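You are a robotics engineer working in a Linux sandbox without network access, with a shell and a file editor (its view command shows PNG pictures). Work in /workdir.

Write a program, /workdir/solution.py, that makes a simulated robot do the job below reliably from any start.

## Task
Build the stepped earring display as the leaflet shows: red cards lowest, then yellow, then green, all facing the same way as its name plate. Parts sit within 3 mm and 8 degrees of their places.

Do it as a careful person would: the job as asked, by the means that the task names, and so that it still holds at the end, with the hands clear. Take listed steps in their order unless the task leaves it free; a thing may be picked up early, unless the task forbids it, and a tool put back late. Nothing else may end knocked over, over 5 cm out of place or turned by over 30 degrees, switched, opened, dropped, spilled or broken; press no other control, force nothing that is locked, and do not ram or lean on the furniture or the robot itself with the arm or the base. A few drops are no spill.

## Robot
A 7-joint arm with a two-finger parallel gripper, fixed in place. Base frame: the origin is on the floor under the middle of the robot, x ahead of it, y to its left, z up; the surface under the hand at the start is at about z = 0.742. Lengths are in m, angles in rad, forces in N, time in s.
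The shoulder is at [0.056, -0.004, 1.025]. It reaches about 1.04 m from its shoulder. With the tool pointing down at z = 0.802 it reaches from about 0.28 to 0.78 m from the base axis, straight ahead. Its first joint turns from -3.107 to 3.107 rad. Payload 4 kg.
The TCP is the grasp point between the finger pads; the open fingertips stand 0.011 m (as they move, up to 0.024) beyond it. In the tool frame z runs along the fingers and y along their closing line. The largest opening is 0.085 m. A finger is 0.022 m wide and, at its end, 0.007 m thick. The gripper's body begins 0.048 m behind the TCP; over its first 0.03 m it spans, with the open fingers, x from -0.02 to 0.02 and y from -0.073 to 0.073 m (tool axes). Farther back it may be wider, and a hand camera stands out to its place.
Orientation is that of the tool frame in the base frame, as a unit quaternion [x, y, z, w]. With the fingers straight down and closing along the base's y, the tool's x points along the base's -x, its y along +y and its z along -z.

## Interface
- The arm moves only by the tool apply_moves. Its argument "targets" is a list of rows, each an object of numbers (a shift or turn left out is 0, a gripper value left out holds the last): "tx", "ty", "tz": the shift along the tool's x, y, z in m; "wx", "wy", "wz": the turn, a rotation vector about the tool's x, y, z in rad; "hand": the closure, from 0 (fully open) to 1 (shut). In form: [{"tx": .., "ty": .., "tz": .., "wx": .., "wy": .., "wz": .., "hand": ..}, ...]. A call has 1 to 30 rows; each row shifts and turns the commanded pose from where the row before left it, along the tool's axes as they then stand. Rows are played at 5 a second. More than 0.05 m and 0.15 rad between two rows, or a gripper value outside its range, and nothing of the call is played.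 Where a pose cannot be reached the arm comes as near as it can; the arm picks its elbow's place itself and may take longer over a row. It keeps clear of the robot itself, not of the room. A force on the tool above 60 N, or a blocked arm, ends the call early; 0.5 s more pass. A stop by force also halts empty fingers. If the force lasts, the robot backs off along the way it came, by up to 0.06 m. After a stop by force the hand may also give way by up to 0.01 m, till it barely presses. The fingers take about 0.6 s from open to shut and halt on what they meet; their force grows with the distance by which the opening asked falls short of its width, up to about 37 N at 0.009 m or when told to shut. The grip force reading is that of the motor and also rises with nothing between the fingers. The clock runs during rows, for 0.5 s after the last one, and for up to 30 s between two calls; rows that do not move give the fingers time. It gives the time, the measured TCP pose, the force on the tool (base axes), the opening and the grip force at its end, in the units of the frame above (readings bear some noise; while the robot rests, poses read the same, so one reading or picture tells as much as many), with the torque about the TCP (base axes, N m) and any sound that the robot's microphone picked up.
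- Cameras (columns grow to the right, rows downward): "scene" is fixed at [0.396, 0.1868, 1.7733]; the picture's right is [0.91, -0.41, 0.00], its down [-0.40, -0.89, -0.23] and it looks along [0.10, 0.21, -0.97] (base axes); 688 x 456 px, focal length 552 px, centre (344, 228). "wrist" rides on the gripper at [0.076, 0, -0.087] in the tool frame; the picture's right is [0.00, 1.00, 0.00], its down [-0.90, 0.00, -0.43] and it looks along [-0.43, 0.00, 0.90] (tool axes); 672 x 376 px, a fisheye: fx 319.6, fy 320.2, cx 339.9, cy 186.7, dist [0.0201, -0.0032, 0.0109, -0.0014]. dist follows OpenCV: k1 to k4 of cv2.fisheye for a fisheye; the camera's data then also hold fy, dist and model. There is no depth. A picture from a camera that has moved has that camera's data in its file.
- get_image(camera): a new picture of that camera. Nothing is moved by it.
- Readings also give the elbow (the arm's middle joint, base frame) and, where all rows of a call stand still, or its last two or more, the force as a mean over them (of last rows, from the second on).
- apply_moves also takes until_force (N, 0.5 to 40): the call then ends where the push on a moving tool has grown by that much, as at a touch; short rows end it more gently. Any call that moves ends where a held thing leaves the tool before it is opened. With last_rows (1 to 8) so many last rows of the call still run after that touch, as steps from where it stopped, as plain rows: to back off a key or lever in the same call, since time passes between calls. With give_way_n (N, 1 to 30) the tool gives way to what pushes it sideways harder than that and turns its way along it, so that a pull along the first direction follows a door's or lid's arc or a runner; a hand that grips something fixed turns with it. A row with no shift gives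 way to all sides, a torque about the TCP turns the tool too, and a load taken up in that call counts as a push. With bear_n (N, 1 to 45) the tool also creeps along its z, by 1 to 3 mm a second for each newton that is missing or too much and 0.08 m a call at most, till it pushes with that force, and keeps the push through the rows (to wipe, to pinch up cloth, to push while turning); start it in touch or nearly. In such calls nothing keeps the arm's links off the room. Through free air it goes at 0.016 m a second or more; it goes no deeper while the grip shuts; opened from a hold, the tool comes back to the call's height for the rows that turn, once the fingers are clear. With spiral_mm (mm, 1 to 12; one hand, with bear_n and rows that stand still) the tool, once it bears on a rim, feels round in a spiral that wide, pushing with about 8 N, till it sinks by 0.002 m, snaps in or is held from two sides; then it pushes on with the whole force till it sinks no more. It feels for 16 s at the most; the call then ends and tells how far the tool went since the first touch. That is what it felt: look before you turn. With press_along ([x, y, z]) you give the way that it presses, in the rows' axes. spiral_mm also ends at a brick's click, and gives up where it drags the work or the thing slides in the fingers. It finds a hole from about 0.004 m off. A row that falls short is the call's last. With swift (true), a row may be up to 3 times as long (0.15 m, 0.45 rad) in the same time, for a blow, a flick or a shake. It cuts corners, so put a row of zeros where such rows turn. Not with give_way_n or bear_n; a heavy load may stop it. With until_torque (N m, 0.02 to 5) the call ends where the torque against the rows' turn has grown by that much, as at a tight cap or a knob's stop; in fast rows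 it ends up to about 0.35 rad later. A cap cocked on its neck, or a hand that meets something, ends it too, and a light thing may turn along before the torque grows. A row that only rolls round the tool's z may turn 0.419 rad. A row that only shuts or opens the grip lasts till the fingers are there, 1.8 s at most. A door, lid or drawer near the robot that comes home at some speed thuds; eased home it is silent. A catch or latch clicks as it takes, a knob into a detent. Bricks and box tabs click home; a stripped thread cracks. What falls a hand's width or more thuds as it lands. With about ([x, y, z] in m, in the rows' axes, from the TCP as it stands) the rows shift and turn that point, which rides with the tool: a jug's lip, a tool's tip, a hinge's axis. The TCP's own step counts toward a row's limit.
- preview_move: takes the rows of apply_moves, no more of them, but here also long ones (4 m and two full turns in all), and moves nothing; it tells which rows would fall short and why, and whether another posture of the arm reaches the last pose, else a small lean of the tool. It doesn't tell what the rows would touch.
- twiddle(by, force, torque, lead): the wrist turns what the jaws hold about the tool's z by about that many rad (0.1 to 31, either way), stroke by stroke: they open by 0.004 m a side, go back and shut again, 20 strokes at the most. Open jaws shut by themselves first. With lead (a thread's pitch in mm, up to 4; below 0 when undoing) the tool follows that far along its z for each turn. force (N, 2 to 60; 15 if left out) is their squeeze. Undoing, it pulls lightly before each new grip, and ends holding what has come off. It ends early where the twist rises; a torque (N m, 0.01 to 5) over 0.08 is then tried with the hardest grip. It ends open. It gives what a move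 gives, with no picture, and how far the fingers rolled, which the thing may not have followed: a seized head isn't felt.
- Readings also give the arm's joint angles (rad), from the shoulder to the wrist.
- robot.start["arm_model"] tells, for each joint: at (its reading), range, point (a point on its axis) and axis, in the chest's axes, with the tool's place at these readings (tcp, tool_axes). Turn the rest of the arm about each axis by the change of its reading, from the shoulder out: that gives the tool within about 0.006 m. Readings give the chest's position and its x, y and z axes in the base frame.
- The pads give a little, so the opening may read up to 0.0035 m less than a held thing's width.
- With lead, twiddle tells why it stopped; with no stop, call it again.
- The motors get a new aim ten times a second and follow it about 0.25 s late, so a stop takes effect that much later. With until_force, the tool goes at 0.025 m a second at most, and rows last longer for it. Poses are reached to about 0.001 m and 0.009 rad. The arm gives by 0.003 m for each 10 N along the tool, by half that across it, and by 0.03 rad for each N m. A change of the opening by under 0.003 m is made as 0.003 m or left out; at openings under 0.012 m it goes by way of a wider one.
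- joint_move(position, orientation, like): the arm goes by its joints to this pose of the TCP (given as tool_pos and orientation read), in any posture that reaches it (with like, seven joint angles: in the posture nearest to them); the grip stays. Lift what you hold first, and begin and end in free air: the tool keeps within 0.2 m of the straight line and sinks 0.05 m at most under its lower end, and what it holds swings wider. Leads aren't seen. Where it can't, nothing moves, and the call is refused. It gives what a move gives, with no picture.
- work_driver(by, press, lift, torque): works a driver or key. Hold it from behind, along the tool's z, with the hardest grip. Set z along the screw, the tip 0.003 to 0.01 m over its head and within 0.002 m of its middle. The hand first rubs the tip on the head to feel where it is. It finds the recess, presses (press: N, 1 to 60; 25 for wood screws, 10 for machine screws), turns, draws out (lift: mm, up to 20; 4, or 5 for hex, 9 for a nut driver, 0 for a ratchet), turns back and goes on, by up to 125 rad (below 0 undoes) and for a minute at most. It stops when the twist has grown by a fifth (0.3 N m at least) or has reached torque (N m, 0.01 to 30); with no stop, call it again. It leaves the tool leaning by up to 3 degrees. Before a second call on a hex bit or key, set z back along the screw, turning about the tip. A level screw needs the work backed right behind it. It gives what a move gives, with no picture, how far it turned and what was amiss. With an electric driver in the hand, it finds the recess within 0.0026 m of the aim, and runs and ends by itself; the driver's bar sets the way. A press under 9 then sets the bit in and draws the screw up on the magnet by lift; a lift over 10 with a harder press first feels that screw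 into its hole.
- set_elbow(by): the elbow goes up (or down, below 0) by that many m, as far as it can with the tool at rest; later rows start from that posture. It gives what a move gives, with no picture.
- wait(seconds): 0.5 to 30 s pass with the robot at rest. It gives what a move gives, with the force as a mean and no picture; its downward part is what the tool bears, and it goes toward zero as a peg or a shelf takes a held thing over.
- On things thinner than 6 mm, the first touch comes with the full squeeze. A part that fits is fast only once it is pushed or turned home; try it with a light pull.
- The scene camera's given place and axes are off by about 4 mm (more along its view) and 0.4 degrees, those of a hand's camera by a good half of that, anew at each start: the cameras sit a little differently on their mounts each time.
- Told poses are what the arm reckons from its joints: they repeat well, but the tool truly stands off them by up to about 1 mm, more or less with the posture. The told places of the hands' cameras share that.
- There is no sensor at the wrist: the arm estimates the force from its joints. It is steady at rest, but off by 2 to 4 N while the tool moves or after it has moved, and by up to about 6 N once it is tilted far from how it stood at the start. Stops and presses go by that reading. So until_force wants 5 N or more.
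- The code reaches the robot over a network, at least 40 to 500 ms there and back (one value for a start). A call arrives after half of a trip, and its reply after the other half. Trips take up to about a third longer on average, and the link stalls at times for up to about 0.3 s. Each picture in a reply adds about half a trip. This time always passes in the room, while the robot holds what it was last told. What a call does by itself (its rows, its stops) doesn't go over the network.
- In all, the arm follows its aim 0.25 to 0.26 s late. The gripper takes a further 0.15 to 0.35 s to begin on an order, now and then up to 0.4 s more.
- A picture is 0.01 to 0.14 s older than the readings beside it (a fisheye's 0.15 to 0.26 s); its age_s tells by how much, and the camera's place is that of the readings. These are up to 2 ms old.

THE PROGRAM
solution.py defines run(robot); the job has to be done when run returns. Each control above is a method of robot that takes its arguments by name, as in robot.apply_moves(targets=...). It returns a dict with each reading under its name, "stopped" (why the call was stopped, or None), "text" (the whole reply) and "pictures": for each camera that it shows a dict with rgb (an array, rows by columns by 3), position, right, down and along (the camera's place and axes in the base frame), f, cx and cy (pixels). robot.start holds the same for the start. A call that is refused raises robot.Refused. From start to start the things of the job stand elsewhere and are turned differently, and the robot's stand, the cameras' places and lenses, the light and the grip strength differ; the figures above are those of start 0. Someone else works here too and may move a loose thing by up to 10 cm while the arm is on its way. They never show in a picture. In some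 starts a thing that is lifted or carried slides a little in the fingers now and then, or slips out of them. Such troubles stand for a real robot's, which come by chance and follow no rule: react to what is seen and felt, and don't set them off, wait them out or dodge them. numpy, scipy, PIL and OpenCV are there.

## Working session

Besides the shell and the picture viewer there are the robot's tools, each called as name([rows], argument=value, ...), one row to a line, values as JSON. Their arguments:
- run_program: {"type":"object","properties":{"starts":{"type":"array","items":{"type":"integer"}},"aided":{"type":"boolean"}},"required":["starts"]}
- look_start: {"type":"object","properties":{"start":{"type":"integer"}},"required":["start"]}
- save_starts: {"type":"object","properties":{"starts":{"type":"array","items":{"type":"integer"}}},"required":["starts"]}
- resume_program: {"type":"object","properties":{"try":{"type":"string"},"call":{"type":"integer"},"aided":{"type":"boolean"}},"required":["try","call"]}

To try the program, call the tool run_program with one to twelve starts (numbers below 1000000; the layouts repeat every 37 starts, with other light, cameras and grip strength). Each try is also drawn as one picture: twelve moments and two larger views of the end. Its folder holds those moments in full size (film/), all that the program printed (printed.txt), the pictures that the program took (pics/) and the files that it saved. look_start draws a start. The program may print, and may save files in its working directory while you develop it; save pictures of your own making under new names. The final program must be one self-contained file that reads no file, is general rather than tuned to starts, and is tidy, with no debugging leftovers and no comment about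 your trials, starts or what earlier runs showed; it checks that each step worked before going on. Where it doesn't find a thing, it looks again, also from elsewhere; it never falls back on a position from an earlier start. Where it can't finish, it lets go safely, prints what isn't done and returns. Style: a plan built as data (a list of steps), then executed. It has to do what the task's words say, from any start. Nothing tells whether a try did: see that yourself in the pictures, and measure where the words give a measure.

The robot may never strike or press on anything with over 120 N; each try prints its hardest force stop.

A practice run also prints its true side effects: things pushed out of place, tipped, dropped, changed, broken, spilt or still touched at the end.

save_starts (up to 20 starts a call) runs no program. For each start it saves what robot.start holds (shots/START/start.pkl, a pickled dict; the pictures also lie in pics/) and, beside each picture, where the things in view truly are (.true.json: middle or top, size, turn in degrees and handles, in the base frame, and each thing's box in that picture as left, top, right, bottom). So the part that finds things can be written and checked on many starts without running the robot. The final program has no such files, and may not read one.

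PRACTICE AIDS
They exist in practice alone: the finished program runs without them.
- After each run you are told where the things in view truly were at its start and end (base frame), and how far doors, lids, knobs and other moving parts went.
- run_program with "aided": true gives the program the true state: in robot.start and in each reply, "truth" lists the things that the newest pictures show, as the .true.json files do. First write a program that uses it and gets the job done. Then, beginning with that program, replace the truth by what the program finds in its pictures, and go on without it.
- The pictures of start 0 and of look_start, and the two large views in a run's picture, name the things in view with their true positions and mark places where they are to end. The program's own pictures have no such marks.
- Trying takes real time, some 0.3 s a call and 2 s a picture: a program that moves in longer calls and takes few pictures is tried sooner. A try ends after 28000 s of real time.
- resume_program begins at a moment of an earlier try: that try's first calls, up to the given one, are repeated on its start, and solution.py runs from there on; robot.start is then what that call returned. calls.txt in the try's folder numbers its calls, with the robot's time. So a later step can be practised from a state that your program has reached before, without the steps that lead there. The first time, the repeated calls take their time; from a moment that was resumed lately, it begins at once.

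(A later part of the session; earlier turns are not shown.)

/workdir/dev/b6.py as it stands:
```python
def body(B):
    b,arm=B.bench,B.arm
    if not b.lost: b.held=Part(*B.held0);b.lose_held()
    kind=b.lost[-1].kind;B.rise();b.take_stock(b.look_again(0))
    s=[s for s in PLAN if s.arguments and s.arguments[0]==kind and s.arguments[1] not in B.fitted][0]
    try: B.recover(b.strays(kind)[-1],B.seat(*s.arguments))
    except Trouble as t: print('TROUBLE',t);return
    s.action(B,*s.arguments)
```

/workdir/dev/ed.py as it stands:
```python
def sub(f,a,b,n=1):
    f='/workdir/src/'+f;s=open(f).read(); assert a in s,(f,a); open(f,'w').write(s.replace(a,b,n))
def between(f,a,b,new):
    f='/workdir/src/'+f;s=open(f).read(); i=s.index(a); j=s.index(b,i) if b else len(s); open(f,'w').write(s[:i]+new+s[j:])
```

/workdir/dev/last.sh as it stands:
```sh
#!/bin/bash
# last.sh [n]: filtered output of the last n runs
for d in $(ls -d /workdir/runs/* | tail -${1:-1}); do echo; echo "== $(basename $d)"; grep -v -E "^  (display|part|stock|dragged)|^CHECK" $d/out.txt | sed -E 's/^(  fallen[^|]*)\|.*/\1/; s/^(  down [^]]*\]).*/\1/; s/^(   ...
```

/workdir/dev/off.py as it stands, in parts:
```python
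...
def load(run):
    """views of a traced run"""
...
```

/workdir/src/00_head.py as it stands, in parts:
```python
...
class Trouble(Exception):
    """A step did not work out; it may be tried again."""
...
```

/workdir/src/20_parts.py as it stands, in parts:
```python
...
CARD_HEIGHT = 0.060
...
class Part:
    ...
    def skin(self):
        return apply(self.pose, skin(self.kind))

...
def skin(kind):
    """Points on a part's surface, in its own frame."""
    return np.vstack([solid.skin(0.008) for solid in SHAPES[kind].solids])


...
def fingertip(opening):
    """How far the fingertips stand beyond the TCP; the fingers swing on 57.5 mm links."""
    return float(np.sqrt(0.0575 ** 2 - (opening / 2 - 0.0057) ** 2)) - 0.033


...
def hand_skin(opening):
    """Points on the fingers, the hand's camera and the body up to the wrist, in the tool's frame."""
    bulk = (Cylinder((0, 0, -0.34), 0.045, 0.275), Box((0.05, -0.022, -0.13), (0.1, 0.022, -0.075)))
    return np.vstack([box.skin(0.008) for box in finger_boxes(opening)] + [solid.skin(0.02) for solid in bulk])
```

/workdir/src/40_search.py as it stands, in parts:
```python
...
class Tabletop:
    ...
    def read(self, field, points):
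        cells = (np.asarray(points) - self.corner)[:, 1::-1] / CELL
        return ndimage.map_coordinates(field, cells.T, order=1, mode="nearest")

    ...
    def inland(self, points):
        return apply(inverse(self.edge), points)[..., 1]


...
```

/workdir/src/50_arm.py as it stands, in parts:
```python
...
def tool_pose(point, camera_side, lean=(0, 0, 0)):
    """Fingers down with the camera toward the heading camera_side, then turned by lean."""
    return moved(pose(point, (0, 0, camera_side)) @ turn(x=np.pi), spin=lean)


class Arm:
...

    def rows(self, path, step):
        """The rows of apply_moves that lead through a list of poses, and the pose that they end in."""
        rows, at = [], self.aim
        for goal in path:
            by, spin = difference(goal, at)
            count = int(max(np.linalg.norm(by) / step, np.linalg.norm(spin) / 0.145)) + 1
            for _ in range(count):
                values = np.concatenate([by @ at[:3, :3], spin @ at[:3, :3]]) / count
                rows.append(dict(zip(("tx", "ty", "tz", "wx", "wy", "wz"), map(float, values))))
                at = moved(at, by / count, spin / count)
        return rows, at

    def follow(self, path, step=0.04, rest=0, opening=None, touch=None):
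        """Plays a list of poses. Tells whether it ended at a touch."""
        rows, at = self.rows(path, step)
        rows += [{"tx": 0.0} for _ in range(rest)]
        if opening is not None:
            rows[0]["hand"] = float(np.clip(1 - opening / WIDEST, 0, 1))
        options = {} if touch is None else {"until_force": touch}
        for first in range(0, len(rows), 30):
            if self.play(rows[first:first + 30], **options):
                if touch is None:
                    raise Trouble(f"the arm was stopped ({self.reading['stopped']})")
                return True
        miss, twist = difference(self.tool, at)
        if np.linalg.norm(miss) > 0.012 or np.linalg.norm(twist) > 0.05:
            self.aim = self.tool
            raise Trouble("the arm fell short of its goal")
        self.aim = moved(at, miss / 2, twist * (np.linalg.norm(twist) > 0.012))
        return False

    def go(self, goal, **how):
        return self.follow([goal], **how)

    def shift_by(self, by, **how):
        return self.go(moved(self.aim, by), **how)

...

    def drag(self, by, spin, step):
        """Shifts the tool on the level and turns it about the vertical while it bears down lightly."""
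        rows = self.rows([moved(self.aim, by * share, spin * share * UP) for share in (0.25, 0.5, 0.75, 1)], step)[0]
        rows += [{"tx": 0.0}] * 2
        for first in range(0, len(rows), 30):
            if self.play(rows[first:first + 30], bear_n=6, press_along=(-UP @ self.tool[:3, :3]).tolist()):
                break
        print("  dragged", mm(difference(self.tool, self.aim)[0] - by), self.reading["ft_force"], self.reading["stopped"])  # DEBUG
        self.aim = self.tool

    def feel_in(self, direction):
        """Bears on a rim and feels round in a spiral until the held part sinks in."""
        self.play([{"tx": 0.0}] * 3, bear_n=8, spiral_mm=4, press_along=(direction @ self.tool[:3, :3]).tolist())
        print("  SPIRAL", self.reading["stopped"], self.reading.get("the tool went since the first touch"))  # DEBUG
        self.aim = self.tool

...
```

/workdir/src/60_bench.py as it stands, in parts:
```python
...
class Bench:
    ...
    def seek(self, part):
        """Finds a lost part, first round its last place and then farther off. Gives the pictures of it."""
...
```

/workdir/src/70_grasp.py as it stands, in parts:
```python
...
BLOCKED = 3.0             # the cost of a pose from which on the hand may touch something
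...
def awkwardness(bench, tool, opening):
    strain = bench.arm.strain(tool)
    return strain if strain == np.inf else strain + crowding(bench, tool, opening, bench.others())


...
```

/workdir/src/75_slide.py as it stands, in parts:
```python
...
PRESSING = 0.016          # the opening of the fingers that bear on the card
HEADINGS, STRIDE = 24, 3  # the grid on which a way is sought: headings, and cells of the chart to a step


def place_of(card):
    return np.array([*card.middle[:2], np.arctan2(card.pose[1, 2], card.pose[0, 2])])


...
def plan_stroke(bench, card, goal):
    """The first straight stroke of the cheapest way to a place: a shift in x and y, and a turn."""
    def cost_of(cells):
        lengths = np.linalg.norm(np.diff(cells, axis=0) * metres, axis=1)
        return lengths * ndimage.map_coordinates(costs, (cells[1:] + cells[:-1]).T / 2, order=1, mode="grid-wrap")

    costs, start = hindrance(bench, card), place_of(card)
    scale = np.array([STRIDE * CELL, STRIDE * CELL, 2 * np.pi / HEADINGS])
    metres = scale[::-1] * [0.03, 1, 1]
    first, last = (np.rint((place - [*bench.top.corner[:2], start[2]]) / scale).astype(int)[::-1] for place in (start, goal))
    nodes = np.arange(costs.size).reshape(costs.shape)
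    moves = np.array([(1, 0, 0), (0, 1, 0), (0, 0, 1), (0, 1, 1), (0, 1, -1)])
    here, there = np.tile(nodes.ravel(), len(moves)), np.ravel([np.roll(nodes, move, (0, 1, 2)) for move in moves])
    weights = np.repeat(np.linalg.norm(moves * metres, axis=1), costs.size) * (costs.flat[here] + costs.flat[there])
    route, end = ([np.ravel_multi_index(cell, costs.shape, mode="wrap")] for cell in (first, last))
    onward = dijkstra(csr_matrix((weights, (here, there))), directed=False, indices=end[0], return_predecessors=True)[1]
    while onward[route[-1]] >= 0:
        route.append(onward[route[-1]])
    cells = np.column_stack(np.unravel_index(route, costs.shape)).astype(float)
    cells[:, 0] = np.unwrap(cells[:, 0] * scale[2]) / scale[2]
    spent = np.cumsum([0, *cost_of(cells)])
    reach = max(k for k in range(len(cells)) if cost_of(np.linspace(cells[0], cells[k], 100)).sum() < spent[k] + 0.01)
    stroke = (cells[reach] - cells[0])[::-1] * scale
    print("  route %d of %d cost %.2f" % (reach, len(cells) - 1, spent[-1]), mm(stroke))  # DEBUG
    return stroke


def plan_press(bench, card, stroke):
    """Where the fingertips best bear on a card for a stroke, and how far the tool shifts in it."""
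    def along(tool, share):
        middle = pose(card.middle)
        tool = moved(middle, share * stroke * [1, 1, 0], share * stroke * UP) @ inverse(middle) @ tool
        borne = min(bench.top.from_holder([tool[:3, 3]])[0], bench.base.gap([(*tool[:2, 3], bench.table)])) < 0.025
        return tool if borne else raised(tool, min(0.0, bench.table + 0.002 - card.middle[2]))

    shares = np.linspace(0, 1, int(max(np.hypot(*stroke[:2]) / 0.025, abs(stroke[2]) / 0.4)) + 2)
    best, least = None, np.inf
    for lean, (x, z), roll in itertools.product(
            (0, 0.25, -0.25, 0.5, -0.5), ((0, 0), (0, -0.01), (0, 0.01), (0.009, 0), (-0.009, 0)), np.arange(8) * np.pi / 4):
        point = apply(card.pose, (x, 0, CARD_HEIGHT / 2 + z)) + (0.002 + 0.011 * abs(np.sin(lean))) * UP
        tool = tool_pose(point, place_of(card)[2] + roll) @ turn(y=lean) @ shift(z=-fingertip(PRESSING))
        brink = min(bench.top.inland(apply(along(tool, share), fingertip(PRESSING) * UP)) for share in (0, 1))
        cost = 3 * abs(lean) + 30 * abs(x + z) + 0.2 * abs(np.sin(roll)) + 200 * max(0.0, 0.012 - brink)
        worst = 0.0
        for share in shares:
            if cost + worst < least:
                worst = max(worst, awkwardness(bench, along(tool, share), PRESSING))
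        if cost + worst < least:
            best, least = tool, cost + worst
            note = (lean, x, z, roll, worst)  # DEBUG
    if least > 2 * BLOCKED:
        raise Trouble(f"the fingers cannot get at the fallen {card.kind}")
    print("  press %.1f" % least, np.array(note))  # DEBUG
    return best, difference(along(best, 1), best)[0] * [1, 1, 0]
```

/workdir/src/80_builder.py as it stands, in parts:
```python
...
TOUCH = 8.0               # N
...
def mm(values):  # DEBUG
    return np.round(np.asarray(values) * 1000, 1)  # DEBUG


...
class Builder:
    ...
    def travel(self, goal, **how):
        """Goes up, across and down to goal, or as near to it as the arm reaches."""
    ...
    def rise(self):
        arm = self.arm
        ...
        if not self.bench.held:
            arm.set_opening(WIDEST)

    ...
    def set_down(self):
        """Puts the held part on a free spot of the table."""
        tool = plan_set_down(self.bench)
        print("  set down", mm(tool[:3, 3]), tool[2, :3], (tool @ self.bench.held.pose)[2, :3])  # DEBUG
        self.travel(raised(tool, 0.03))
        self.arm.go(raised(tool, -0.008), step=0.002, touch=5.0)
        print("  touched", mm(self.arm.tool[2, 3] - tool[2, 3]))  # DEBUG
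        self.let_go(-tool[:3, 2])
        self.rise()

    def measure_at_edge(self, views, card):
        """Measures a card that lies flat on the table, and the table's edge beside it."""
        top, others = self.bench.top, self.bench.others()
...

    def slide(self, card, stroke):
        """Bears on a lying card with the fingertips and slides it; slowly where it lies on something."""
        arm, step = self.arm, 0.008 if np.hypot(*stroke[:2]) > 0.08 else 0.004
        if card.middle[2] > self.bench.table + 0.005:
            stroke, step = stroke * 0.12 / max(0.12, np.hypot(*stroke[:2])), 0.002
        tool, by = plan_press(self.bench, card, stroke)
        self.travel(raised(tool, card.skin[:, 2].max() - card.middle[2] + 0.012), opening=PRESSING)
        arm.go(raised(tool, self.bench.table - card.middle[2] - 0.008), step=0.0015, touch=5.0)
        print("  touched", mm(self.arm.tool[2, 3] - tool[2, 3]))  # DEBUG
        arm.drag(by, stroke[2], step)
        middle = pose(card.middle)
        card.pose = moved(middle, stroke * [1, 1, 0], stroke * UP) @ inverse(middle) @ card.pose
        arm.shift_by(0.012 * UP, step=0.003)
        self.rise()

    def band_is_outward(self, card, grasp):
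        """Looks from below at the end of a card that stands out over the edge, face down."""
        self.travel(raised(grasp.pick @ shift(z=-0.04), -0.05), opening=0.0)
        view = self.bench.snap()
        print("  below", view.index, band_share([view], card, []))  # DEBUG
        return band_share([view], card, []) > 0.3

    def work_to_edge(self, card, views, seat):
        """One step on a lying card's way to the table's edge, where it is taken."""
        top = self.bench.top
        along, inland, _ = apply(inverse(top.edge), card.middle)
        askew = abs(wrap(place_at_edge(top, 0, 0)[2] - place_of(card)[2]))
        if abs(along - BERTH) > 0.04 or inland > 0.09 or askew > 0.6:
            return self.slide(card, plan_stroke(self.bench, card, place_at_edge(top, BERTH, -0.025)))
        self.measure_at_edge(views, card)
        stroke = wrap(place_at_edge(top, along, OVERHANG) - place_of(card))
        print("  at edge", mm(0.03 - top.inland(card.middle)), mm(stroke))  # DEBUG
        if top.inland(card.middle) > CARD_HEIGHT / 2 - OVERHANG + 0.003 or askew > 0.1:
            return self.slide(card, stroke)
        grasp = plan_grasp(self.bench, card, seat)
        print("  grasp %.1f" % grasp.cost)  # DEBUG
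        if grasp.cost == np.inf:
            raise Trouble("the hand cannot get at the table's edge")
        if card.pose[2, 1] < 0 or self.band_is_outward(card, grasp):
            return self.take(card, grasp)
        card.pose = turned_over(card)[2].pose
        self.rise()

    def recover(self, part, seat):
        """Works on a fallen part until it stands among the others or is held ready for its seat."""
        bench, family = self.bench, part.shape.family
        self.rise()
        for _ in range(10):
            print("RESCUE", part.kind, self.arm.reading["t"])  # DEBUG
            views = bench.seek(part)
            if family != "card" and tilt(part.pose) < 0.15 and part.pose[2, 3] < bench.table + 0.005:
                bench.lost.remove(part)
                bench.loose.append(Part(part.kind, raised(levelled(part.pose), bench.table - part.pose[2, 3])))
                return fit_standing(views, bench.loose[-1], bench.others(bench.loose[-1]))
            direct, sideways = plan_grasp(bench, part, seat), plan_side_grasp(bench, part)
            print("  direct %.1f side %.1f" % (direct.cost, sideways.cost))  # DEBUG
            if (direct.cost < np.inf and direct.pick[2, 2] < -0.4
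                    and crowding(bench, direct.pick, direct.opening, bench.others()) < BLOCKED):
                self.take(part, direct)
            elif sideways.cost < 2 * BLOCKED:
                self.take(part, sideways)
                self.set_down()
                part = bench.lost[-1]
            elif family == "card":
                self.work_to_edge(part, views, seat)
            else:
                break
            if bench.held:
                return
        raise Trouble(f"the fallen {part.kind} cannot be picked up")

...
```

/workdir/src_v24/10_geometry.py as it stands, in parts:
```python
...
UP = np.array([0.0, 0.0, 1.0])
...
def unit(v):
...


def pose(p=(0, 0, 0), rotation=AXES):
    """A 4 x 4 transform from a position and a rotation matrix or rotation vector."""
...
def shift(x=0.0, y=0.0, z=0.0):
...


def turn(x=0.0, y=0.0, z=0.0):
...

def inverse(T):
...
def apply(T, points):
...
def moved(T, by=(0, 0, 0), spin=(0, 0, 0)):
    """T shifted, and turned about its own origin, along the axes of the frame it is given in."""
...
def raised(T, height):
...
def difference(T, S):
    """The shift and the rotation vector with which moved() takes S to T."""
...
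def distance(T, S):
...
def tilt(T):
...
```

View /workdir/pics/m1.png

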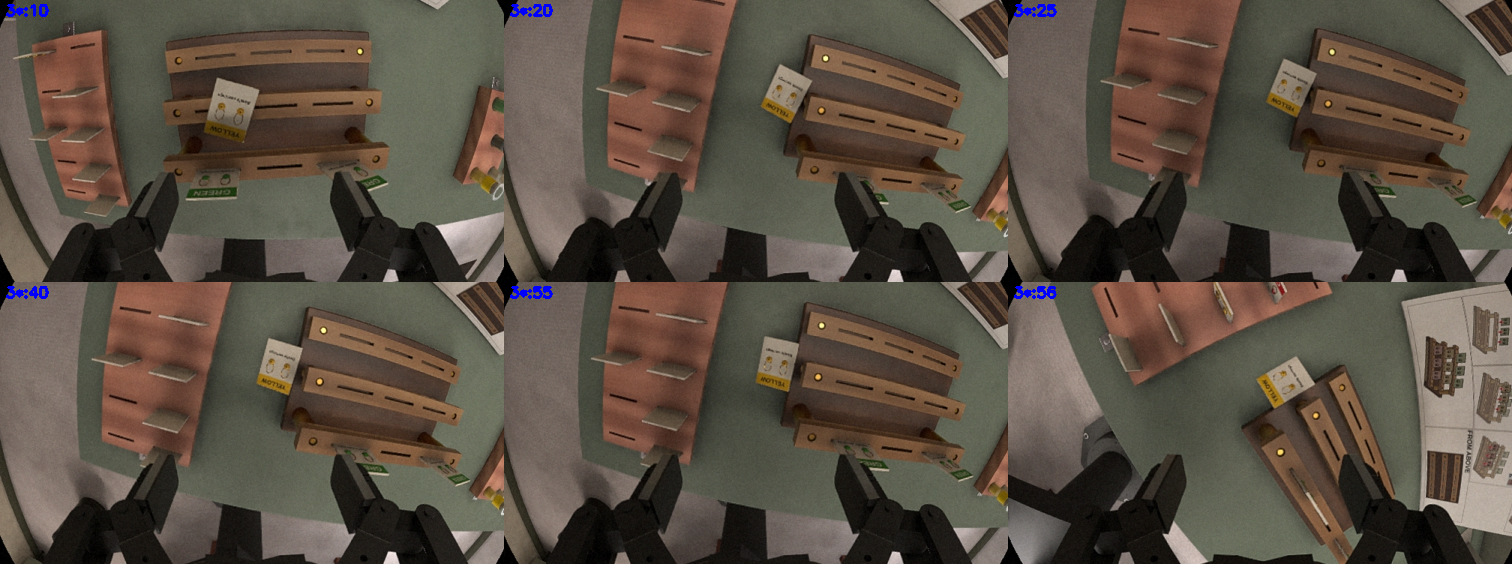

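```bash
cd /workdir && cat > /tmp/e.py <<'E'
exec(open('/workdir/dev/ed.py').read())
f='50_arm.py'
between(f,'    def drag(self','    def feel_in','')
between(f,'    def rows(self','        rows += [{"tx"','''    def follow(self, path, step=0.04, rest=0, opening=None, touch=None):
        """Plays a list of poses. Tells whether it ended at a touch."""
        rows, at = [], self.aim
        for goal in path:
            by, spin = difference(goal, at)
            count = int(max(np.linalg.norm(by) / step, np.linalg.norm(spin) / 0.145)) + 1
            for _ in range(count):
                values = np.concatenate([by @ at[:3, :3], spin @ at[:3, :3]]) / count
                rows.append(dict(zip(("tx", "ty", "tz", "wx", "wy", "wz"), map(float, values))))
                at = moved(at, by / count, spin / count)
''')
f='75_slide.py'
sub(f,'spent[k] + 0.01','spent[k] + 0.06')
sub(f,'''cells of the chart to a step
''','''cells of the chart to a step

# tool: where the fingertips meet the card; stroke: the card's shift in x and y and its turn
Slide = namedtuple("Slide", "cost tool stroke opening")
''')
between(f,'def plan_press',None,'''def swept(T, card, stroke):
    """The poses that T passes through as it rides with a card through a stroke."""
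    middle, count = pose(card.middle), int(max(np.hypot(*stroke[:2]) / 0.02, abs(stroke[2]) / 0.3)) + 2
    return [moved(middle, part * [1, 1, 0], part * UP) @ inverse(middle) @ T for part in np.linspace(0, stroke, count)]


def presses(bench, card, stroke):
    """Ways to slide a card with the fingertips bearing on it."""
    for lean, (x, z), roll in itertools.product(
            (0, 0.25, -0.25, 0.5, -0.5), ((0, 0), (0, -0.01), (0, 0.01), (0.009, 0), (-0.009, 0)), np.arange(8) * np.pi / 4):
        spot = card.pose @ shift(x, 0, CARD_HEIGHT / 2 + z)
        tool = tool_pose(spot[:3, 3] + (0.002 + 0.011 * abs(np.sin(lean))) * UP, place_of(card)[2] + roll)
        brink = min(bench.top.inland(T[:3, 3]) for T in swept(spot, card, stroke))
        cost = 3 * abs(lean) + 50 * abs(x + z) + 0.2 * abs(np.sin(roll)) + 200 * max(0.0, 0.012 - brink)
        yield Slide(cost, tool @ turn(y=lean) @ shift(z=-fingertip(PRESSING)), stroke, PRESSING)


def pushes(card, way, length):
    """Ways to push a sloping card off what it leans on, with the shut fingers behind its edge."""
    frame = pose(card.middle, (0, 0, np.arctan2(way[1], way[0])))
    points = apply(inverse(frame), card.skin)
    for lean, aside, roll in itertools.product(
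            ((0, 0, 0), (0, 0.45, 0), (0, -0.3, 0), (0.35, 0, 0), (-0.35, 0, 0)),
            (0, 0.011, -0.011, 0.021, -0.021), np.arange(4) * np.pi / 2):
        band = points[np.abs(points[:, 1] - aside) < 0.011]
        if len(band):
            rear = band[band[:, 0] < band[:, 0].min() + 0.006]
            tool = tool_pose((0, 0, 0), roll, lean) @ shift(z=-fingertip(0.0))
            hand = apply(tool, hand_skin(0.0))
            tips = hand[hand[:, 2] < hand[:, 2].min() + 0.009]
            by = (rear[:, 0].min() - tips[:, 0].max() - 0.003, aside, rear[:, 2].max() - tips[:, 2].min())
            yield Slide(np.abs(lean).sum() + 30 * abs(aside), frame @ moved(tool, by), length * frame[:3, 0], 0.0)


def plan_slide(bench, card, stroke, stalls):
    """How to get a card on along a stroke. After stalls, other ways than the best one come first."""
    downhill = card.pose[:3, 1] * np.sign(card.pose[2, 1]) * [1, 1, 0]
    way = unit(stroke * [1, 1, 0])
    if card.middle[2] > bench.table + 0.005:
        stroke = stroke * 0.12 / max(0.12, np.hypot(*stroke[:2]))
    choices = [presses(bench, card, stroke)] if downhill @ way < 0.12 and np.linalg.norm(downhill) < 0.55 else []
    if np.linalg.norm(downhill) > 0.1:
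        level = np.cross(UP, downhill) * (1 if np.cross(UP, downhill) @ way > 0 else -1)
        choices += [pushes(card, downhill, 0.04), pushes(card, level, 0.05), pushes(card, -level, 0.05)]
    for slides in (choices * 2)[stalls % len(choices):]:
        best = Slide(2 * BLOCKED, None, None, None)
        for slide in slides:
            worst = 0.0
            for tool in swept(slide.tool, card, slide.stroke):
                if slide.cost + worst < best.cost:
                    worst = max(worst, awkwardness(bench, tool, slide.opening))
            best = min(best, slide._replace(cost=slide.cost + worst), key=lambda slide: slide.cost)
        if best.tool is not None:
            print("  press" if best.opening else "  push", "%.1f" % best.cost, mm(best.stroke), "lean %.2f" % (np.pi - tilt(best.tool)))  # DEBUG
            return best
    raise Trouble(f"the fingers cannot get at the fallen {card.kind}")


''')
f='80_builder.py'
between(f,'    def slide(self','    def band_is','''    def slide(self, card, stroke, stalls):
        """Feels down to a lying card and slides it, the fingertips either on it or behind it."""
        arm, slide = self.arm, plan_slide(self.bench, card, stroke, stalls)
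        self.travel(raised(slide.tool, card.skin[:, 2].max() - card.middle[2] + 0.012), opening=slide.opening)
        touched = arm.go(raised(slide.tool, -0.008 if slide.opening else -0.006), step=0.0015, touch=5.0)
        print("  touched", touched, mm(self.arm.tool[2, 3] - slide.tool[2, 3]), arm.reading["ft_force"][2])  # DEBUG
        if touched:
            arm.shift_by((-0.002 if slide.opening else 0.0008) * UP, rest=1)
        print("  F", arm.reading["ft_force"][2])  # DEBUG
        start = arm.aim
        if touched or not slide.opening:
            arm.follow(swept(start, card, slide.stroke), step=0.005, touch=12.0 if slide.opening else TOUCH)
        print("  slid", mm(distance(arm.aim, start)), arm.reading["ft_force"], arm.reading["stopped"] or "")  # DEBUG
        card.pose = arm.aim @ inverse(start) @ card.pose
        arm.shift_by(0.012 * UP, step=0.003)
        self.rise()

''')
sub(f,'-0.04), -0.05), opening=0.0)','-0.04), -0.07), opening=0.0)')
sub(f,'def work_to_edge(self, card, views, seat):','def work_to_edge(self, card, views, seat, stalls):')
sub(f,'BERTH, -0.025)))','BERTH, -0.025)), stalls)')
sub(f,'return self.slide(card, stroke)','return self.slide(card, stroke, stalls)')
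sub(f,'''        self.rise()
        for _ in range(10):
''','''        self.rise()
        trail = []
        while len(trail) < 16:
''')
sub(f,'''            views = bench.seek(part)
''','''            views = bench.seek(part)
            stalls = sum(np.abs(part.skin - earlier).max() < 0.008 for earlier in trail)
            trail.append(part.skin)
''')
sub(f,'''            elif family == "card":
                self.work_to_edge(part, views, seat)''','''            elif family == "card" and stalls < 4:
                self.work_to_edge(part, views, seat, stalls)''')
E
python /tmp/e.py; cat > dev/at2.py <<'E'
# at2.py run -> for each seek: log index and the call number right after it
import sys,glob,pickle
for r in sys.argv[1:]:
    d=glob.glob('/workdir/runs/'+r)[-1];log=pickle.load(open(d+'/log.pkl','rb'))
    calls=[(int(l.split()[0]),float(l.split()[1])) for l in open(d+'/calls.txt') if l[0].isdigit()]
    print(r,*['i%d/c%d'%(i,max(n for n,u in calls if u<=e['t']+.01)) for i,e in enumerate(log) if 'seek' in e])
E
python dev/at2.py '033*'; python dev/mk.py dev/b6.py '033*:27' && python -c "import solution"
```

```text
033* i12/c301 i17/c317 i22/c334 i27/c350 i32/c366 i37/c382 i42/c398 i47/c414 i52/c431 i57/c447
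```

resume_program(try="033_start85", call=350)

```text
start 85: the program ran to its end; ended at 1228 s after 171 calls; force stops 0; side effects: none; picture: runs/034_start85/film.png
truly, at the start (base frame, m): display base middle [0.581, 0.45, 0.758], turned 136.0 degrees; short post middle [0.607, 0.21, 0.765], turned 118.0 degrees; short post middle [0.69, 0.319, 0.765], turned 97.0 degrees; tall post middle [0.657, 0.134, 0.78], turned -132.0 degrees; tall post middle [0.502, 0.233, 0.78], turned -108.0 degrees; card rail middle [0.35, 0.359, 0.751], turned -53.0 degrees; card rail middle [0.405, 0.378, 0.751], turned -49.0 degrees; card rail middle [0.433, 0.429, 0.751], turned -47.0 degrees; red earring card middle [0.299, 0.647, 0.778], turned -49.0 degrees; red earring card middle [0.258, 0.511, 0.778], turned -49.0 degrees; red earring card middle [0.394, 0.628, 0.778], turned -49.0 degrees; yellow earring card middle [0.208, 0.569, 0.778], turned -49.0 degrees; yellow earring card middle [0.349, 0.589, 0.778], turned -49.0 degrees; yellow earring card middle [0.391, 0.725, 0.778], turned -49.0 degrees; green earring card middle [0.254, 0.608, 0.778], turned -49.0 degrees; green earring card middle [0.345, 0.686, 0.778], turned -49.0 degrees
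truly, at the end (base frame, m): display base middle [0.553, 0.422, 0.758], turned 136.0 degrees; short post middle [0.478, 0.495, 0.781], turned -61.0 degrees; short post middle [0.629, 0.35, 0.781], turned -112.0 degrees; tall post middle [0.44, 0.455, 0.796], turned -101.0 degrees; tall post middle [0.591, 0.31, 0.796], turned 14.0 degrees; card rail middle [0.516, 0.383, 0.827], turned -44.0 degrees; card rail middle [0.553, 0.423, 0.797], turned -44.0 degrees; card rail middle [0.591, 0.462, 0.767], turned 136.0 degrees; red earring card middle [0.299, 0.647, 0.778], turned -49.0 degrees; red earring card middle [0.258, 0.511, 0.778], turned -49.0 degrees; red earring card middle [0.394, 0.628, 0.778], turned -49.0 degrees; yellow earring card middle [0.571, 0.029, 0.744], turned 131.0 degrees; yellow earring card middle [0.349, 0.589, 0.778], turned -49.0 degrees; yellow earring card middle [0.391, 0.725, 0.778], turned -49.0 degrees; green earring card middle [0.563, 0.338, 0.858], turned 136.0 degrees; green earring card middle [0.471, 0.426, 0.854], turned 137.0 degrees
cpu 86 pics 53
```

```bash
cd /workdir && dev/last.sh; python - <<'E'
import glob,pickle
for r in ('016*t9','017*t41','020*t50','020*t62'):
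    d=glob.glob('/workdir/runs/'+r)[-1];log=pickle.load(open(d+'/log.pkl','rb'))
    calls=[(int(l.split()[0]),float(l.split()[1])) for l in open(d+'/calls.txt') if l[0].isdigit()]
    ov=[i for i,e in enumerate(log) if 'look_again' in e['tag']][::8]
    print(r,[('i%d/c%d'%(i,max(n for n,u in calls if u<=log[i]['t']+.01)),bool(log[i]['held'])) for i in ov[:3]])
E
```

```text
== 034_start85

R fallen 0.90 z12 [-0.36 -0.93 -0.08]; found 12; direct 162.3 side inf; route 8 of 86 cost 0.89 [-42. 0. 0.]; push 0.4 [-34.4 -36.3 -0. ] lean 0.00; touched False -5.4 1.0; F 1.0; slid 50.4 [2.8, -0.3, -0.5] ;
R fallen 0.90 z11 [-0.37 -0.93 -0.01]; found 17; direct 98.5 side inf; route 9 of 79 cost 0.65 [-54. -24. 0.]; push 0.4 [-33.8 -36.9 -0. ] lean 0.35; touched False -7.4 3.7; F 3.7; slid 49.8 [2.6, 2.7, 2.4] ;
R fallen 0.89 z10 [-0.36 -0.93 -0.02]; found 22; direct 102.1 side inf; route 9 of 79 cost 0.65 [-54. -24. 0.]; push 0.4 [-32.9 -37.7 -0. ] lean 0.35; touched False -6.9 2.2; F 2.2; slid 50.0 [1.2, 1.9, 2.6] ;
R fallen 0.88 z10 [-0.36 -0.93 -0.01]; found 27; direct 101.2 side inf; route 9 of 79 cost 0.65 [-54. -24. 0.]; push 0.6 [33. 37.5 0. ] lean 0.35; touched False -7.1 0.8; F 0.8; slid 50.2 [0.5, -1.6, 0.1] ;
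R fallen 0.86 z3 [-0.01 -1. -0.01]; found 32; direct 138.5 side inf; route 5 of 80 cost 0.93 [-30. 0. 0.]; press 1.0 [-30. 0. 0.] lean 0.25; touched True -0.9 2.8; F 5.2; slid 29.5 [0.8, -2.0, 4.4] ;
R fallen 0.88 z2 [ 0.01 -1. -0.01]; found 37; direct 141.7 side inf; route 13 of 75 cost 0.58 [-42. -78. 0.]; press 0.9 [-42. -78. 0.] lean 0.25; touched True -0.7 3.5; F 5.8; slid 88.5 [0.5, 1.3, 4.4] ;
R fallen 0.89 z2 [ 0.01 -1. -0. ]; found 42; direct 83.0 side inf; route 62 of 62 cost 0.48 [ 252. -372. 0.]; press 0.6 [ 252. -372. 0.] lean 0.00; touched True -1.0 2.1; F 4.9; slid 445.9 [-0.4, 2.2, 6.0] ;
R fallen 0.90 z2 [ 0.01 -1. -0.01]; found 47; direct 41.4 side inf; edge 3 [-0. -0.2 0. -0. 0. -4.2] 0.8555393993418857; at edge -25.0 [-36.8 -31.7 -86.5]; press 0.5 [-36.8 -31.7 -86.5] lean 0.00; touched True -0.2 3.9; F 6.6; slid 47.6 [1.5, 1.1, 5.4] ;
R fallen 0.87 z1 [ 0. -1. -0.03]; found 52; direct 0.9 side inf; edge 3 [-0. 0.6 0. -0. 0. -3.7] 0.776927660576536; at edge 22.2 [-1. -0.9 -6.5]; grasp 0.9;
TROUBLE the arm fell short of its goal016*t9 [('i30/c78', False), ('i42/c108', False), ('i116/c299', False)]
017*t41 [('i14/c36', False), ('i52/c140', False), ('i81/c228', True)]
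020*t50 [('i34/c94', True), ('i46/c124', False), ('i64/c174', False)]
020*t62 [('i21/c57', False), ('i29/c76', False), ('i37/c95', False)]
```

```bash
cd /workdir && ls && wc -l src/*.py dev/*.py && cat build.sh && cat src/00_head.py src/10_geometry.py src/20_parts.py
```

```text
build.sh
dev
pics
runs
shots
solution.py
src
src_v17
src_v24
start0
    27 src/00_head.py
   175 src/10_geometry.py
   136 src/20_parts.py
   229 src/30_vision.py
   222 src/40_search.py
   119 src/45_fallen.py
   143 src/50_arm.py
   192 src/60_bench.py
   131 src/70_grasp.py
   129 src/75_slide.py
   479 src/80_builder.py
    35 src/90_plan.py
    10 dev/at.py
     6 dev/at2.py
     6 dev/b1.py
    24 dev/b2.py
    26 dev/b3.py
    13 dev/b4.py
    11 dev/b5.py
     8 dev/b6.py
   102 dev/ba.py
    10 dev/collect.py
     7 dev/crop.py
     9 dev/crop2.py
    10 dev/crop3.py
     4 dev/ed.py
    11 dev/inject.py
    13 dev/lean.py
    40 dev/lib0.py
    44 dev/mk.py
    14 dev/mont.py
    57 dev/off.py
    31 dev/t1.py
    12 dev/t10.py
    24 dev/t11.py
    15 dev/t12.py
     6 dev/t2.py
    19 dev/t3.py
    16 dev/t4.py
    26 dev/t5.py
     9 dev/t6.py
    24 dev/t7.py
    15 dev/t8.py
    21 dev/t9.py
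    41 dev/trace.py
    16 dev/v0.py
  2717 total
#!/bin/sh
cd /workdir && cat src/*.py dev/trace.py > solution.py && python -c "import solution" && rm -rf __pycache__
"""Builds the stepped earring display.

The job is the list PLAN at the end of this file. Every part is found in pictures, measured by
fitting its outline to them, carried to its seat, lowered until it touches and then checked.
Lengths are in metres, angles in radians, and poses are 4 x 4 transforms.
"""

import itertools
from collections import namedtuple
from functools import cached_property, lru_cache

import cv2
import numpy as np
from scipy import ndimage
from scipy.sparse import csr_matrix
from scipy.sparse.csgraph import dijkstra
from scipy.spatial.transform import Rotation


class Trouble(Exception):
    """A step did not work out; it may be tried again."""


class Dropped(Trouble):
    """The part has left the fingers."""


# ---------------------------------------------------------------- geometry

UP = np.array([0.0, 0.0, 1.0])
AXES = np.eye(3)


def unit(v):
    v = np.asarray(v, float)
    return v / (np.linalg.norm(v, axis=-1, keepdims=True) + 1e-12)


def pose(p=(0, 0, 0), rotation=AXES):
    """A 4 x 4 transform from a position and a rotation matrix or rotation vector."""
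    rotation = np.asarray(rotation, float)
    T = np.eye(4)
    T[:3, :3] = rotation if rotation.ndim == 2 else cv2.Rodrigues(rotation)[0]
    T[:3, 3] = p
    return T


def shift(x=0.0, y=0.0, z=0.0):
    return pose((x, y, z))


def turn(x=0.0, y=0.0, z=0.0):
    return pose(rotation=(x, y, z))


def inverse(T):
    return np.linalg.inv(T)


def apply(T, points):
    return np.asarray(points, float) @ T[:3, :3].T + T[:3, 3]


def moved(T, by=(0, 0, 0), spin=(0, 0, 0)):
    """T shifted, and turned about its own origin, along the axes of the frame it is given in."""
    return pose(T[:3, 3] + by, pose(rotation=spin)[:3, :3] @ T[:3, :3])


def raised(T, height):
    return moved(T, height * UP)


def leant(T, angle, pivot):
    """T leaning about a line along its x at the height pivot."""
    return T @ shift(z=pivot) @ turn(x=angle) @ shift(z=-pivot)


def difference(T, S):
    """The shift and the rotation vector with which moved() takes S to T."""
    return T[:3, 3] - S[:3, 3], Rotation.from_matrix(T[:3, :3] @ S[:3, :3].T).as_rotvec()


def distance(T, S):
    return float(np.linalg.norm(T[:3, 3] - S[:3, 3]))


def heading(T):
    return float(np.arctan2(T[1, 0], T[0, 0]))


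def tilt(T):
    return float(np.arccos(np.clip(T[2, 2], -1, 1)))


def levelled(T):
    return pose(T[:3, 3], (0, 0, heading(T)))


def wrap(angle):
    return (angle + np.pi) % (2 * np.pi) - np.pi


def edge_rows(points, along, inward, dark):
    """Edge samples as rows: point, tangent, inward direction, 1 where the inside is darker."""
    rows = np.empty((len(points), 10))
    rows[:, 0:3], rows[:, 3:6], rows[:, 6:9], rows[:, 9] = points, along, inward, dark
    return rows


def line(a, b, inward, spacing, dark=0):
    count = max(2.0, np.linalg.norm(b - a) / spacing)
    s = np.linspace(0.6 / count, 1 - 0.6 / count, max(4, int(count)))[:, None]
    return edge_rows(a + s * (b - a), unit(b - a), inward, dark)


def circle(centre, radius, spacing, dark=0):
    count = max(12, int(round(2 * np.pi * radius / spacing)))
    angle = np.arange(count) * 2 * np.pi / count
    out = np.column_stack([np.cos(angle), np.sin(angle), np.zeros(count)])
    return edge_rows(centre + radius * out, np.cross(UP, out), -out, dark)


class Box:
    def __init__(self, low, high, spacing=0.004):
        self.low, self.high, self.spacing = np.array(low, float), np.array(high, float), spacing

    def edges(self, eye):
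        rows = []
        ends = (self.low, self.high)
        faces = (eye < self.low, eye > self.high)
        for i, j, k in ((0, 1, 2), (1, 2, 0), (2, 0, 1)):
            for s, t in itertools.product((0, 1), repeat=2):
                if faces[s][j] or faces[t][k]:
                    a = self.low.copy()
                    a[j], a[k] = ends[s][j], ends[t][k]
                    b = a.copy()
                    b[i] = self.high[i]
                    rows.append(line(a, b, (1 - 2 * s) * AXES[j] + (1 - 2 * t) * AXES[k], self.spacing))
        return rows

    def hides(self, eye, points, grow):
        ray = points - eye + 1e-12
        a, b = (self.low - grow - eye) / ray, (self.high + grow - eye) / ray
        enter, leave = np.minimum(a, b).max(1), np.maximum(a, b).min(1)
        return (enter < leave) & (enter < 1) & (leave > 0)

    def gap(self, points):
        """Distance of points from the solid, below zero inside it."""
        d = np.maximum(self.low - points, points - self.high)
        return np.linalg.norm(np.maximum(d, 0), axis=1) + np.minimum(d.max(1), 0)

    def skin(self, spacing):
        ticks = [np.linspace(a, b, max(2, int(np.ceil((b - a) / spacing)) + 1))
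                 for a, b in zip(self.low, self.high)]
        points = np.stack(np.meshgrid(*ticks), -1).reshape(-1, 3)
        return points[self.gap(points) > -1e-9]


class Cylinder:
    """Stands along z on the point foot; its upper rim may be chamfered."""

    def __init__(self, foot, radius, height, chamfer=0.0, spacing=0.0015):
        self.foot, self.radius, self.height = np.array(foot, float), radius, height
        self.chamfer, self.spacing = chamfer, spacing

    def edges(self, eye):
        to_eye = eye - self.foot
        far = max(np.hypot(*to_eye[:2]), 1.001 * self.radius)
        shoulder = (self.height - self.chamfer) * UP
        rows = []
        for centre, radius, open_end in (
                (self.foot, self.radius, to_eye[2] < 0),
                (self.foot + self.height * UP, self.radius - self.chamfer, to_eye[2] > self.height)):
            rim = circle(centre, radius, self.spacing)
            rows.append(rim if open_end else rim[-rim[:, 6:9] @ to_eye > radius])
        for side in (-1, 1):
            angle = np.arctan2(to_eye[1], to_eye[0]) + side * np.arccos(self.radius / far)
            out = np.array([np.cos(angle), np.sin(angle), 0])
            start = self.foot + self.radius * out
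            rows.append(line(start, start + shoulder, -out, self.spacing))
        return rows

    def hides(self, eye, points, grow):
        ray, start = points - eye + 1e-12, eye - self.foot
        a, b = (ray[:, :2] ** 2).sum(1), ray[:, :2] @ start[:2]
        root = np.sqrt(np.maximum(b * b - a * (start[:2] @ start[:2] - (self.radius + grow) ** 2), 0))
        low, high = (-grow - start[2]) / ray[:, 2], (self.height + grow - start[2]) / ray[:, 2]
        enter = np.maximum((-b - root) / a, np.minimum(low, high))
        leave = np.minimum((-b + root) / a, np.maximum(low, high))
        return (enter < leave) & (enter < 1) & (leave > 0)

    def gap(self, points):
        q = points - self.foot
        d = np.column_stack([np.hypot(q[:, 0], q[:, 1]) - self.radius,
                             np.maximum(-q[:, 2], q[:, 2] - self.height)])
        return np.linalg.norm(np.maximum(d, 0), axis=1) + np.minimum(d.max(1), 0)

    def skin(self, spacing):
        heights = np.linspace(0, self.height, int(np.ceil(self.height / spacing)) + 1)
        return np.vstack([circle(self.foot + z * UP, self.radius, spacing)[:, :3] for z in heights])


# ---------------------------------------------------------------- the parts
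# A part's origin is the middle of its underside. Its front, if it has one, looks along -y.

BOARD = 0.016             # thickness of the base and of a rail
PIN = 0.014               # height of the pins on the base and on the posts
PIN_X = 0.105
ROW_PITCH = 0.055
RISE = 0.030              # from one row to the next
SLOT_PITCH = 0.062
SLOT_DEPTH = 0.011
SLOT_FLOOR = BOARD - SLOT_DEPTH
POST_RADIUS = 0.0108
CARD_HEIGHT = 0.060
BAND = 0.016              # the coloured strip at the top of a card's front
COLOURS = ("red", "yellow", "green")

# marks: (edge samples, normal of the face that bears them); width: what the jaws span;
# depth: how far the part sinks from its first touch until it is home
Shape = namedtuple("Shape", "family solids marks height width depth")


def pin(x, y, z):
    return Cylinder((x, y, z), 0.0038, PIN, chamfer=0.0008)


def base_shape():
    pins = [pin(side * PIN_X, row * ROW_PITCH, BOARD) for side in (-1, 1) for row in (-1, 0, 1)]
    return Shape("base", [Box((-0.125, -0.08, 0), (0.125, 0.08, BOARD))] + pins, [], BOARD, 0.16, 0)


def post_shape(height):
    solids = [Cylinder((0, 0, 0), POST_RADIUS, height), pin(0, 0, height)]
    return Shape("post", solids, [], height, 0.022, PIN)


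def rail_shape():
    rows = [circle(np.array([side * PIN_X, 0, BOARD]), 0.00445, 0.0015, dark=1) for side in (-1, 1)]
    for slot, side in itertools.product((-1, 0, 1), (-1, 1)):
        flank = np.array([slot * SLOT_PITCH, side * 0.00175, BOARD])
        end = np.array([slot * SLOT_PITCH + side * 0.0228, 0, BOARD])
        rows.append(line(flank - 0.021 * AXES[0], flank + 0.021 * AXES[0], -side * AXES[1], 0.003, dark=1))
        rows.append(line(end - 0.0007 * AXES[1], end + 0.0007 * AXES[1], -side * AXES[0], 0.0004, dark=1))
    body = Box((-0.12, -0.013, 0), (0.12, 0.013, BOARD))
    return Shape("rail", [body], [(np.vstack(rows), UP)], BOARD, 0.026, PIN)


def card_shape():
    body = Box((-0.022, -0.0012, 0), (0.022, 0.0012, CARD_HEIGHT), spacing=0.0015)
    middle = np.array([0, -0.0012, CARD_HEIGHT - BAND])
    border = line(middle - 0.02 * AXES[0], middle + 0.02 * AXES[0], UP, 0.003, dark=1)
    return Shape("card", [body], [(border, -AXES[1])], CARD_HEIGHT, 0.0024, SLOT_DEPTH)


def table_edge_shape():
    return Shape("edge", [], [(line(-0.12 * AXES[0], 0.12 * AXES[0], AXES[1], 0.004), UP)], 0, 0, 0)


SHAPES = {"base": base_shape(), "rail": rail_shape(), "table edge": table_edge_shape(),
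          "short post": post_shape(RISE), "tall post": post_shape(2 * RISE),
          **{f"{colour} card": card_shape() for colour in COLOURS}}
KIT = {"rail": 3, "short post": 2, "tall post": 2, **{f"{colour} card": 3 for colour in COLOURS}}
SLOT_WALLS = Box((-0.03, -0.013, -0.005), (0.03, 0.013, SLOT_DEPTH))


class Part:
    def __init__(self, kind, at, slotted=False):
        self.kind, self.shape, self.pose = kind, SHAPES[kind], at
        self.slotted = slotted      # a card whose foot is hidden in a slot

    @property
    def middle(self):
        return apply(self.pose, self.shape.height / 2 * UP)

    @property
    def skin(self):
        return apply(self.pose, skin(self.kind))

    @property
    def solids(self):
        return self.shape.solids + [SLOT_WALLS] * self.slotted

    def edges(self, eye):
        """The edge samples that face the eye, in the robot's frame."""
        eye = apply(inverse(self.pose), eye)
        rows = [r for solid in self.shape.solids for r in solid.edges(eye)]
        rows += [r[unit(eye - r[:, :3]) @ normal > 0.12] for r, normal in self.shape.marks]
        rows = np.vstack(rows)
        rows[:, :9] = (rows[:, :9].reshape(-1, 3) @ self.pose[:3, :3].T).reshape(-1, 9)
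        rows[:, :3] += self.pose[:3, 3]
        return rows

    def hides(self, eye, points, grow):
        back = inverse(self.pose)
        eye, points = apply(back, eye), apply(back, points)
        return np.any([solid.hides(eye, points, grow) for solid in self.solids], axis=0)

    def gap(self, points):
        points = apply(inverse(self.pose), points)
        return min(float(solid.gap(points).min()) for solid in self.solids)


@lru_cache(maxsize=None)
def skin(kind):
    """Points on a part's surface, in its own frame."""
    return np.vstack([solid.skin(0.008) for solid in SHAPES[kind].solids])


# ---------------------------------------------------------------- the hand

WIDEST = 0.085


def fingertip(opening):
    """How far the fingertips stand beyond the TCP; the fingers swing on 57.5 mm links."""
    return float(np.sqrt(0.0575 ** 2 - (opening / 2 - 0.0057) ** 2)) - 0.033


def finger_boxes(opening):
    inner, tip = opening / 2, fingertip(opening)
    layers = ((0.011, inner + 0.0075, tip - 0.039, tip),
              (0.008, inner + 0.015, tip - 0.040, tip - 0.007),
              (0.014, inner + 0.022, tip - 0.046, tip - 0.038),
              (0.018, inner + 0.034, tip - 0.058, tip - 0.044),
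              (0.020, min(inner + 0.048, 0.075), tip - 0.074, tip - 0.056),
              (0.020, min(inner + 0.062, 0.075), -0.1, tip - 0.072))
    return [Box(*np.sort([(-x, side * inner, back), (x, side * outer, front)], axis=0))
            for side in (-1, 1) for x, outer, back, front in layers]


@lru_cache(maxsize=None)
def hand_skin(opening):
    """Points on the fingers, the hand's camera and the body up to the wrist, in the tool's frame."""
    bulk = (Cylinder((0, 0, -0.34), 0.045, 0.275), Box((0.05, -0.022, -0.13), (0.1, 0.022, -0.075)))
    return np.vstack([box.skin(0.008) for box in finger_boxes(opening)] + [solid.skin(0.02) for solid in bulk])
```

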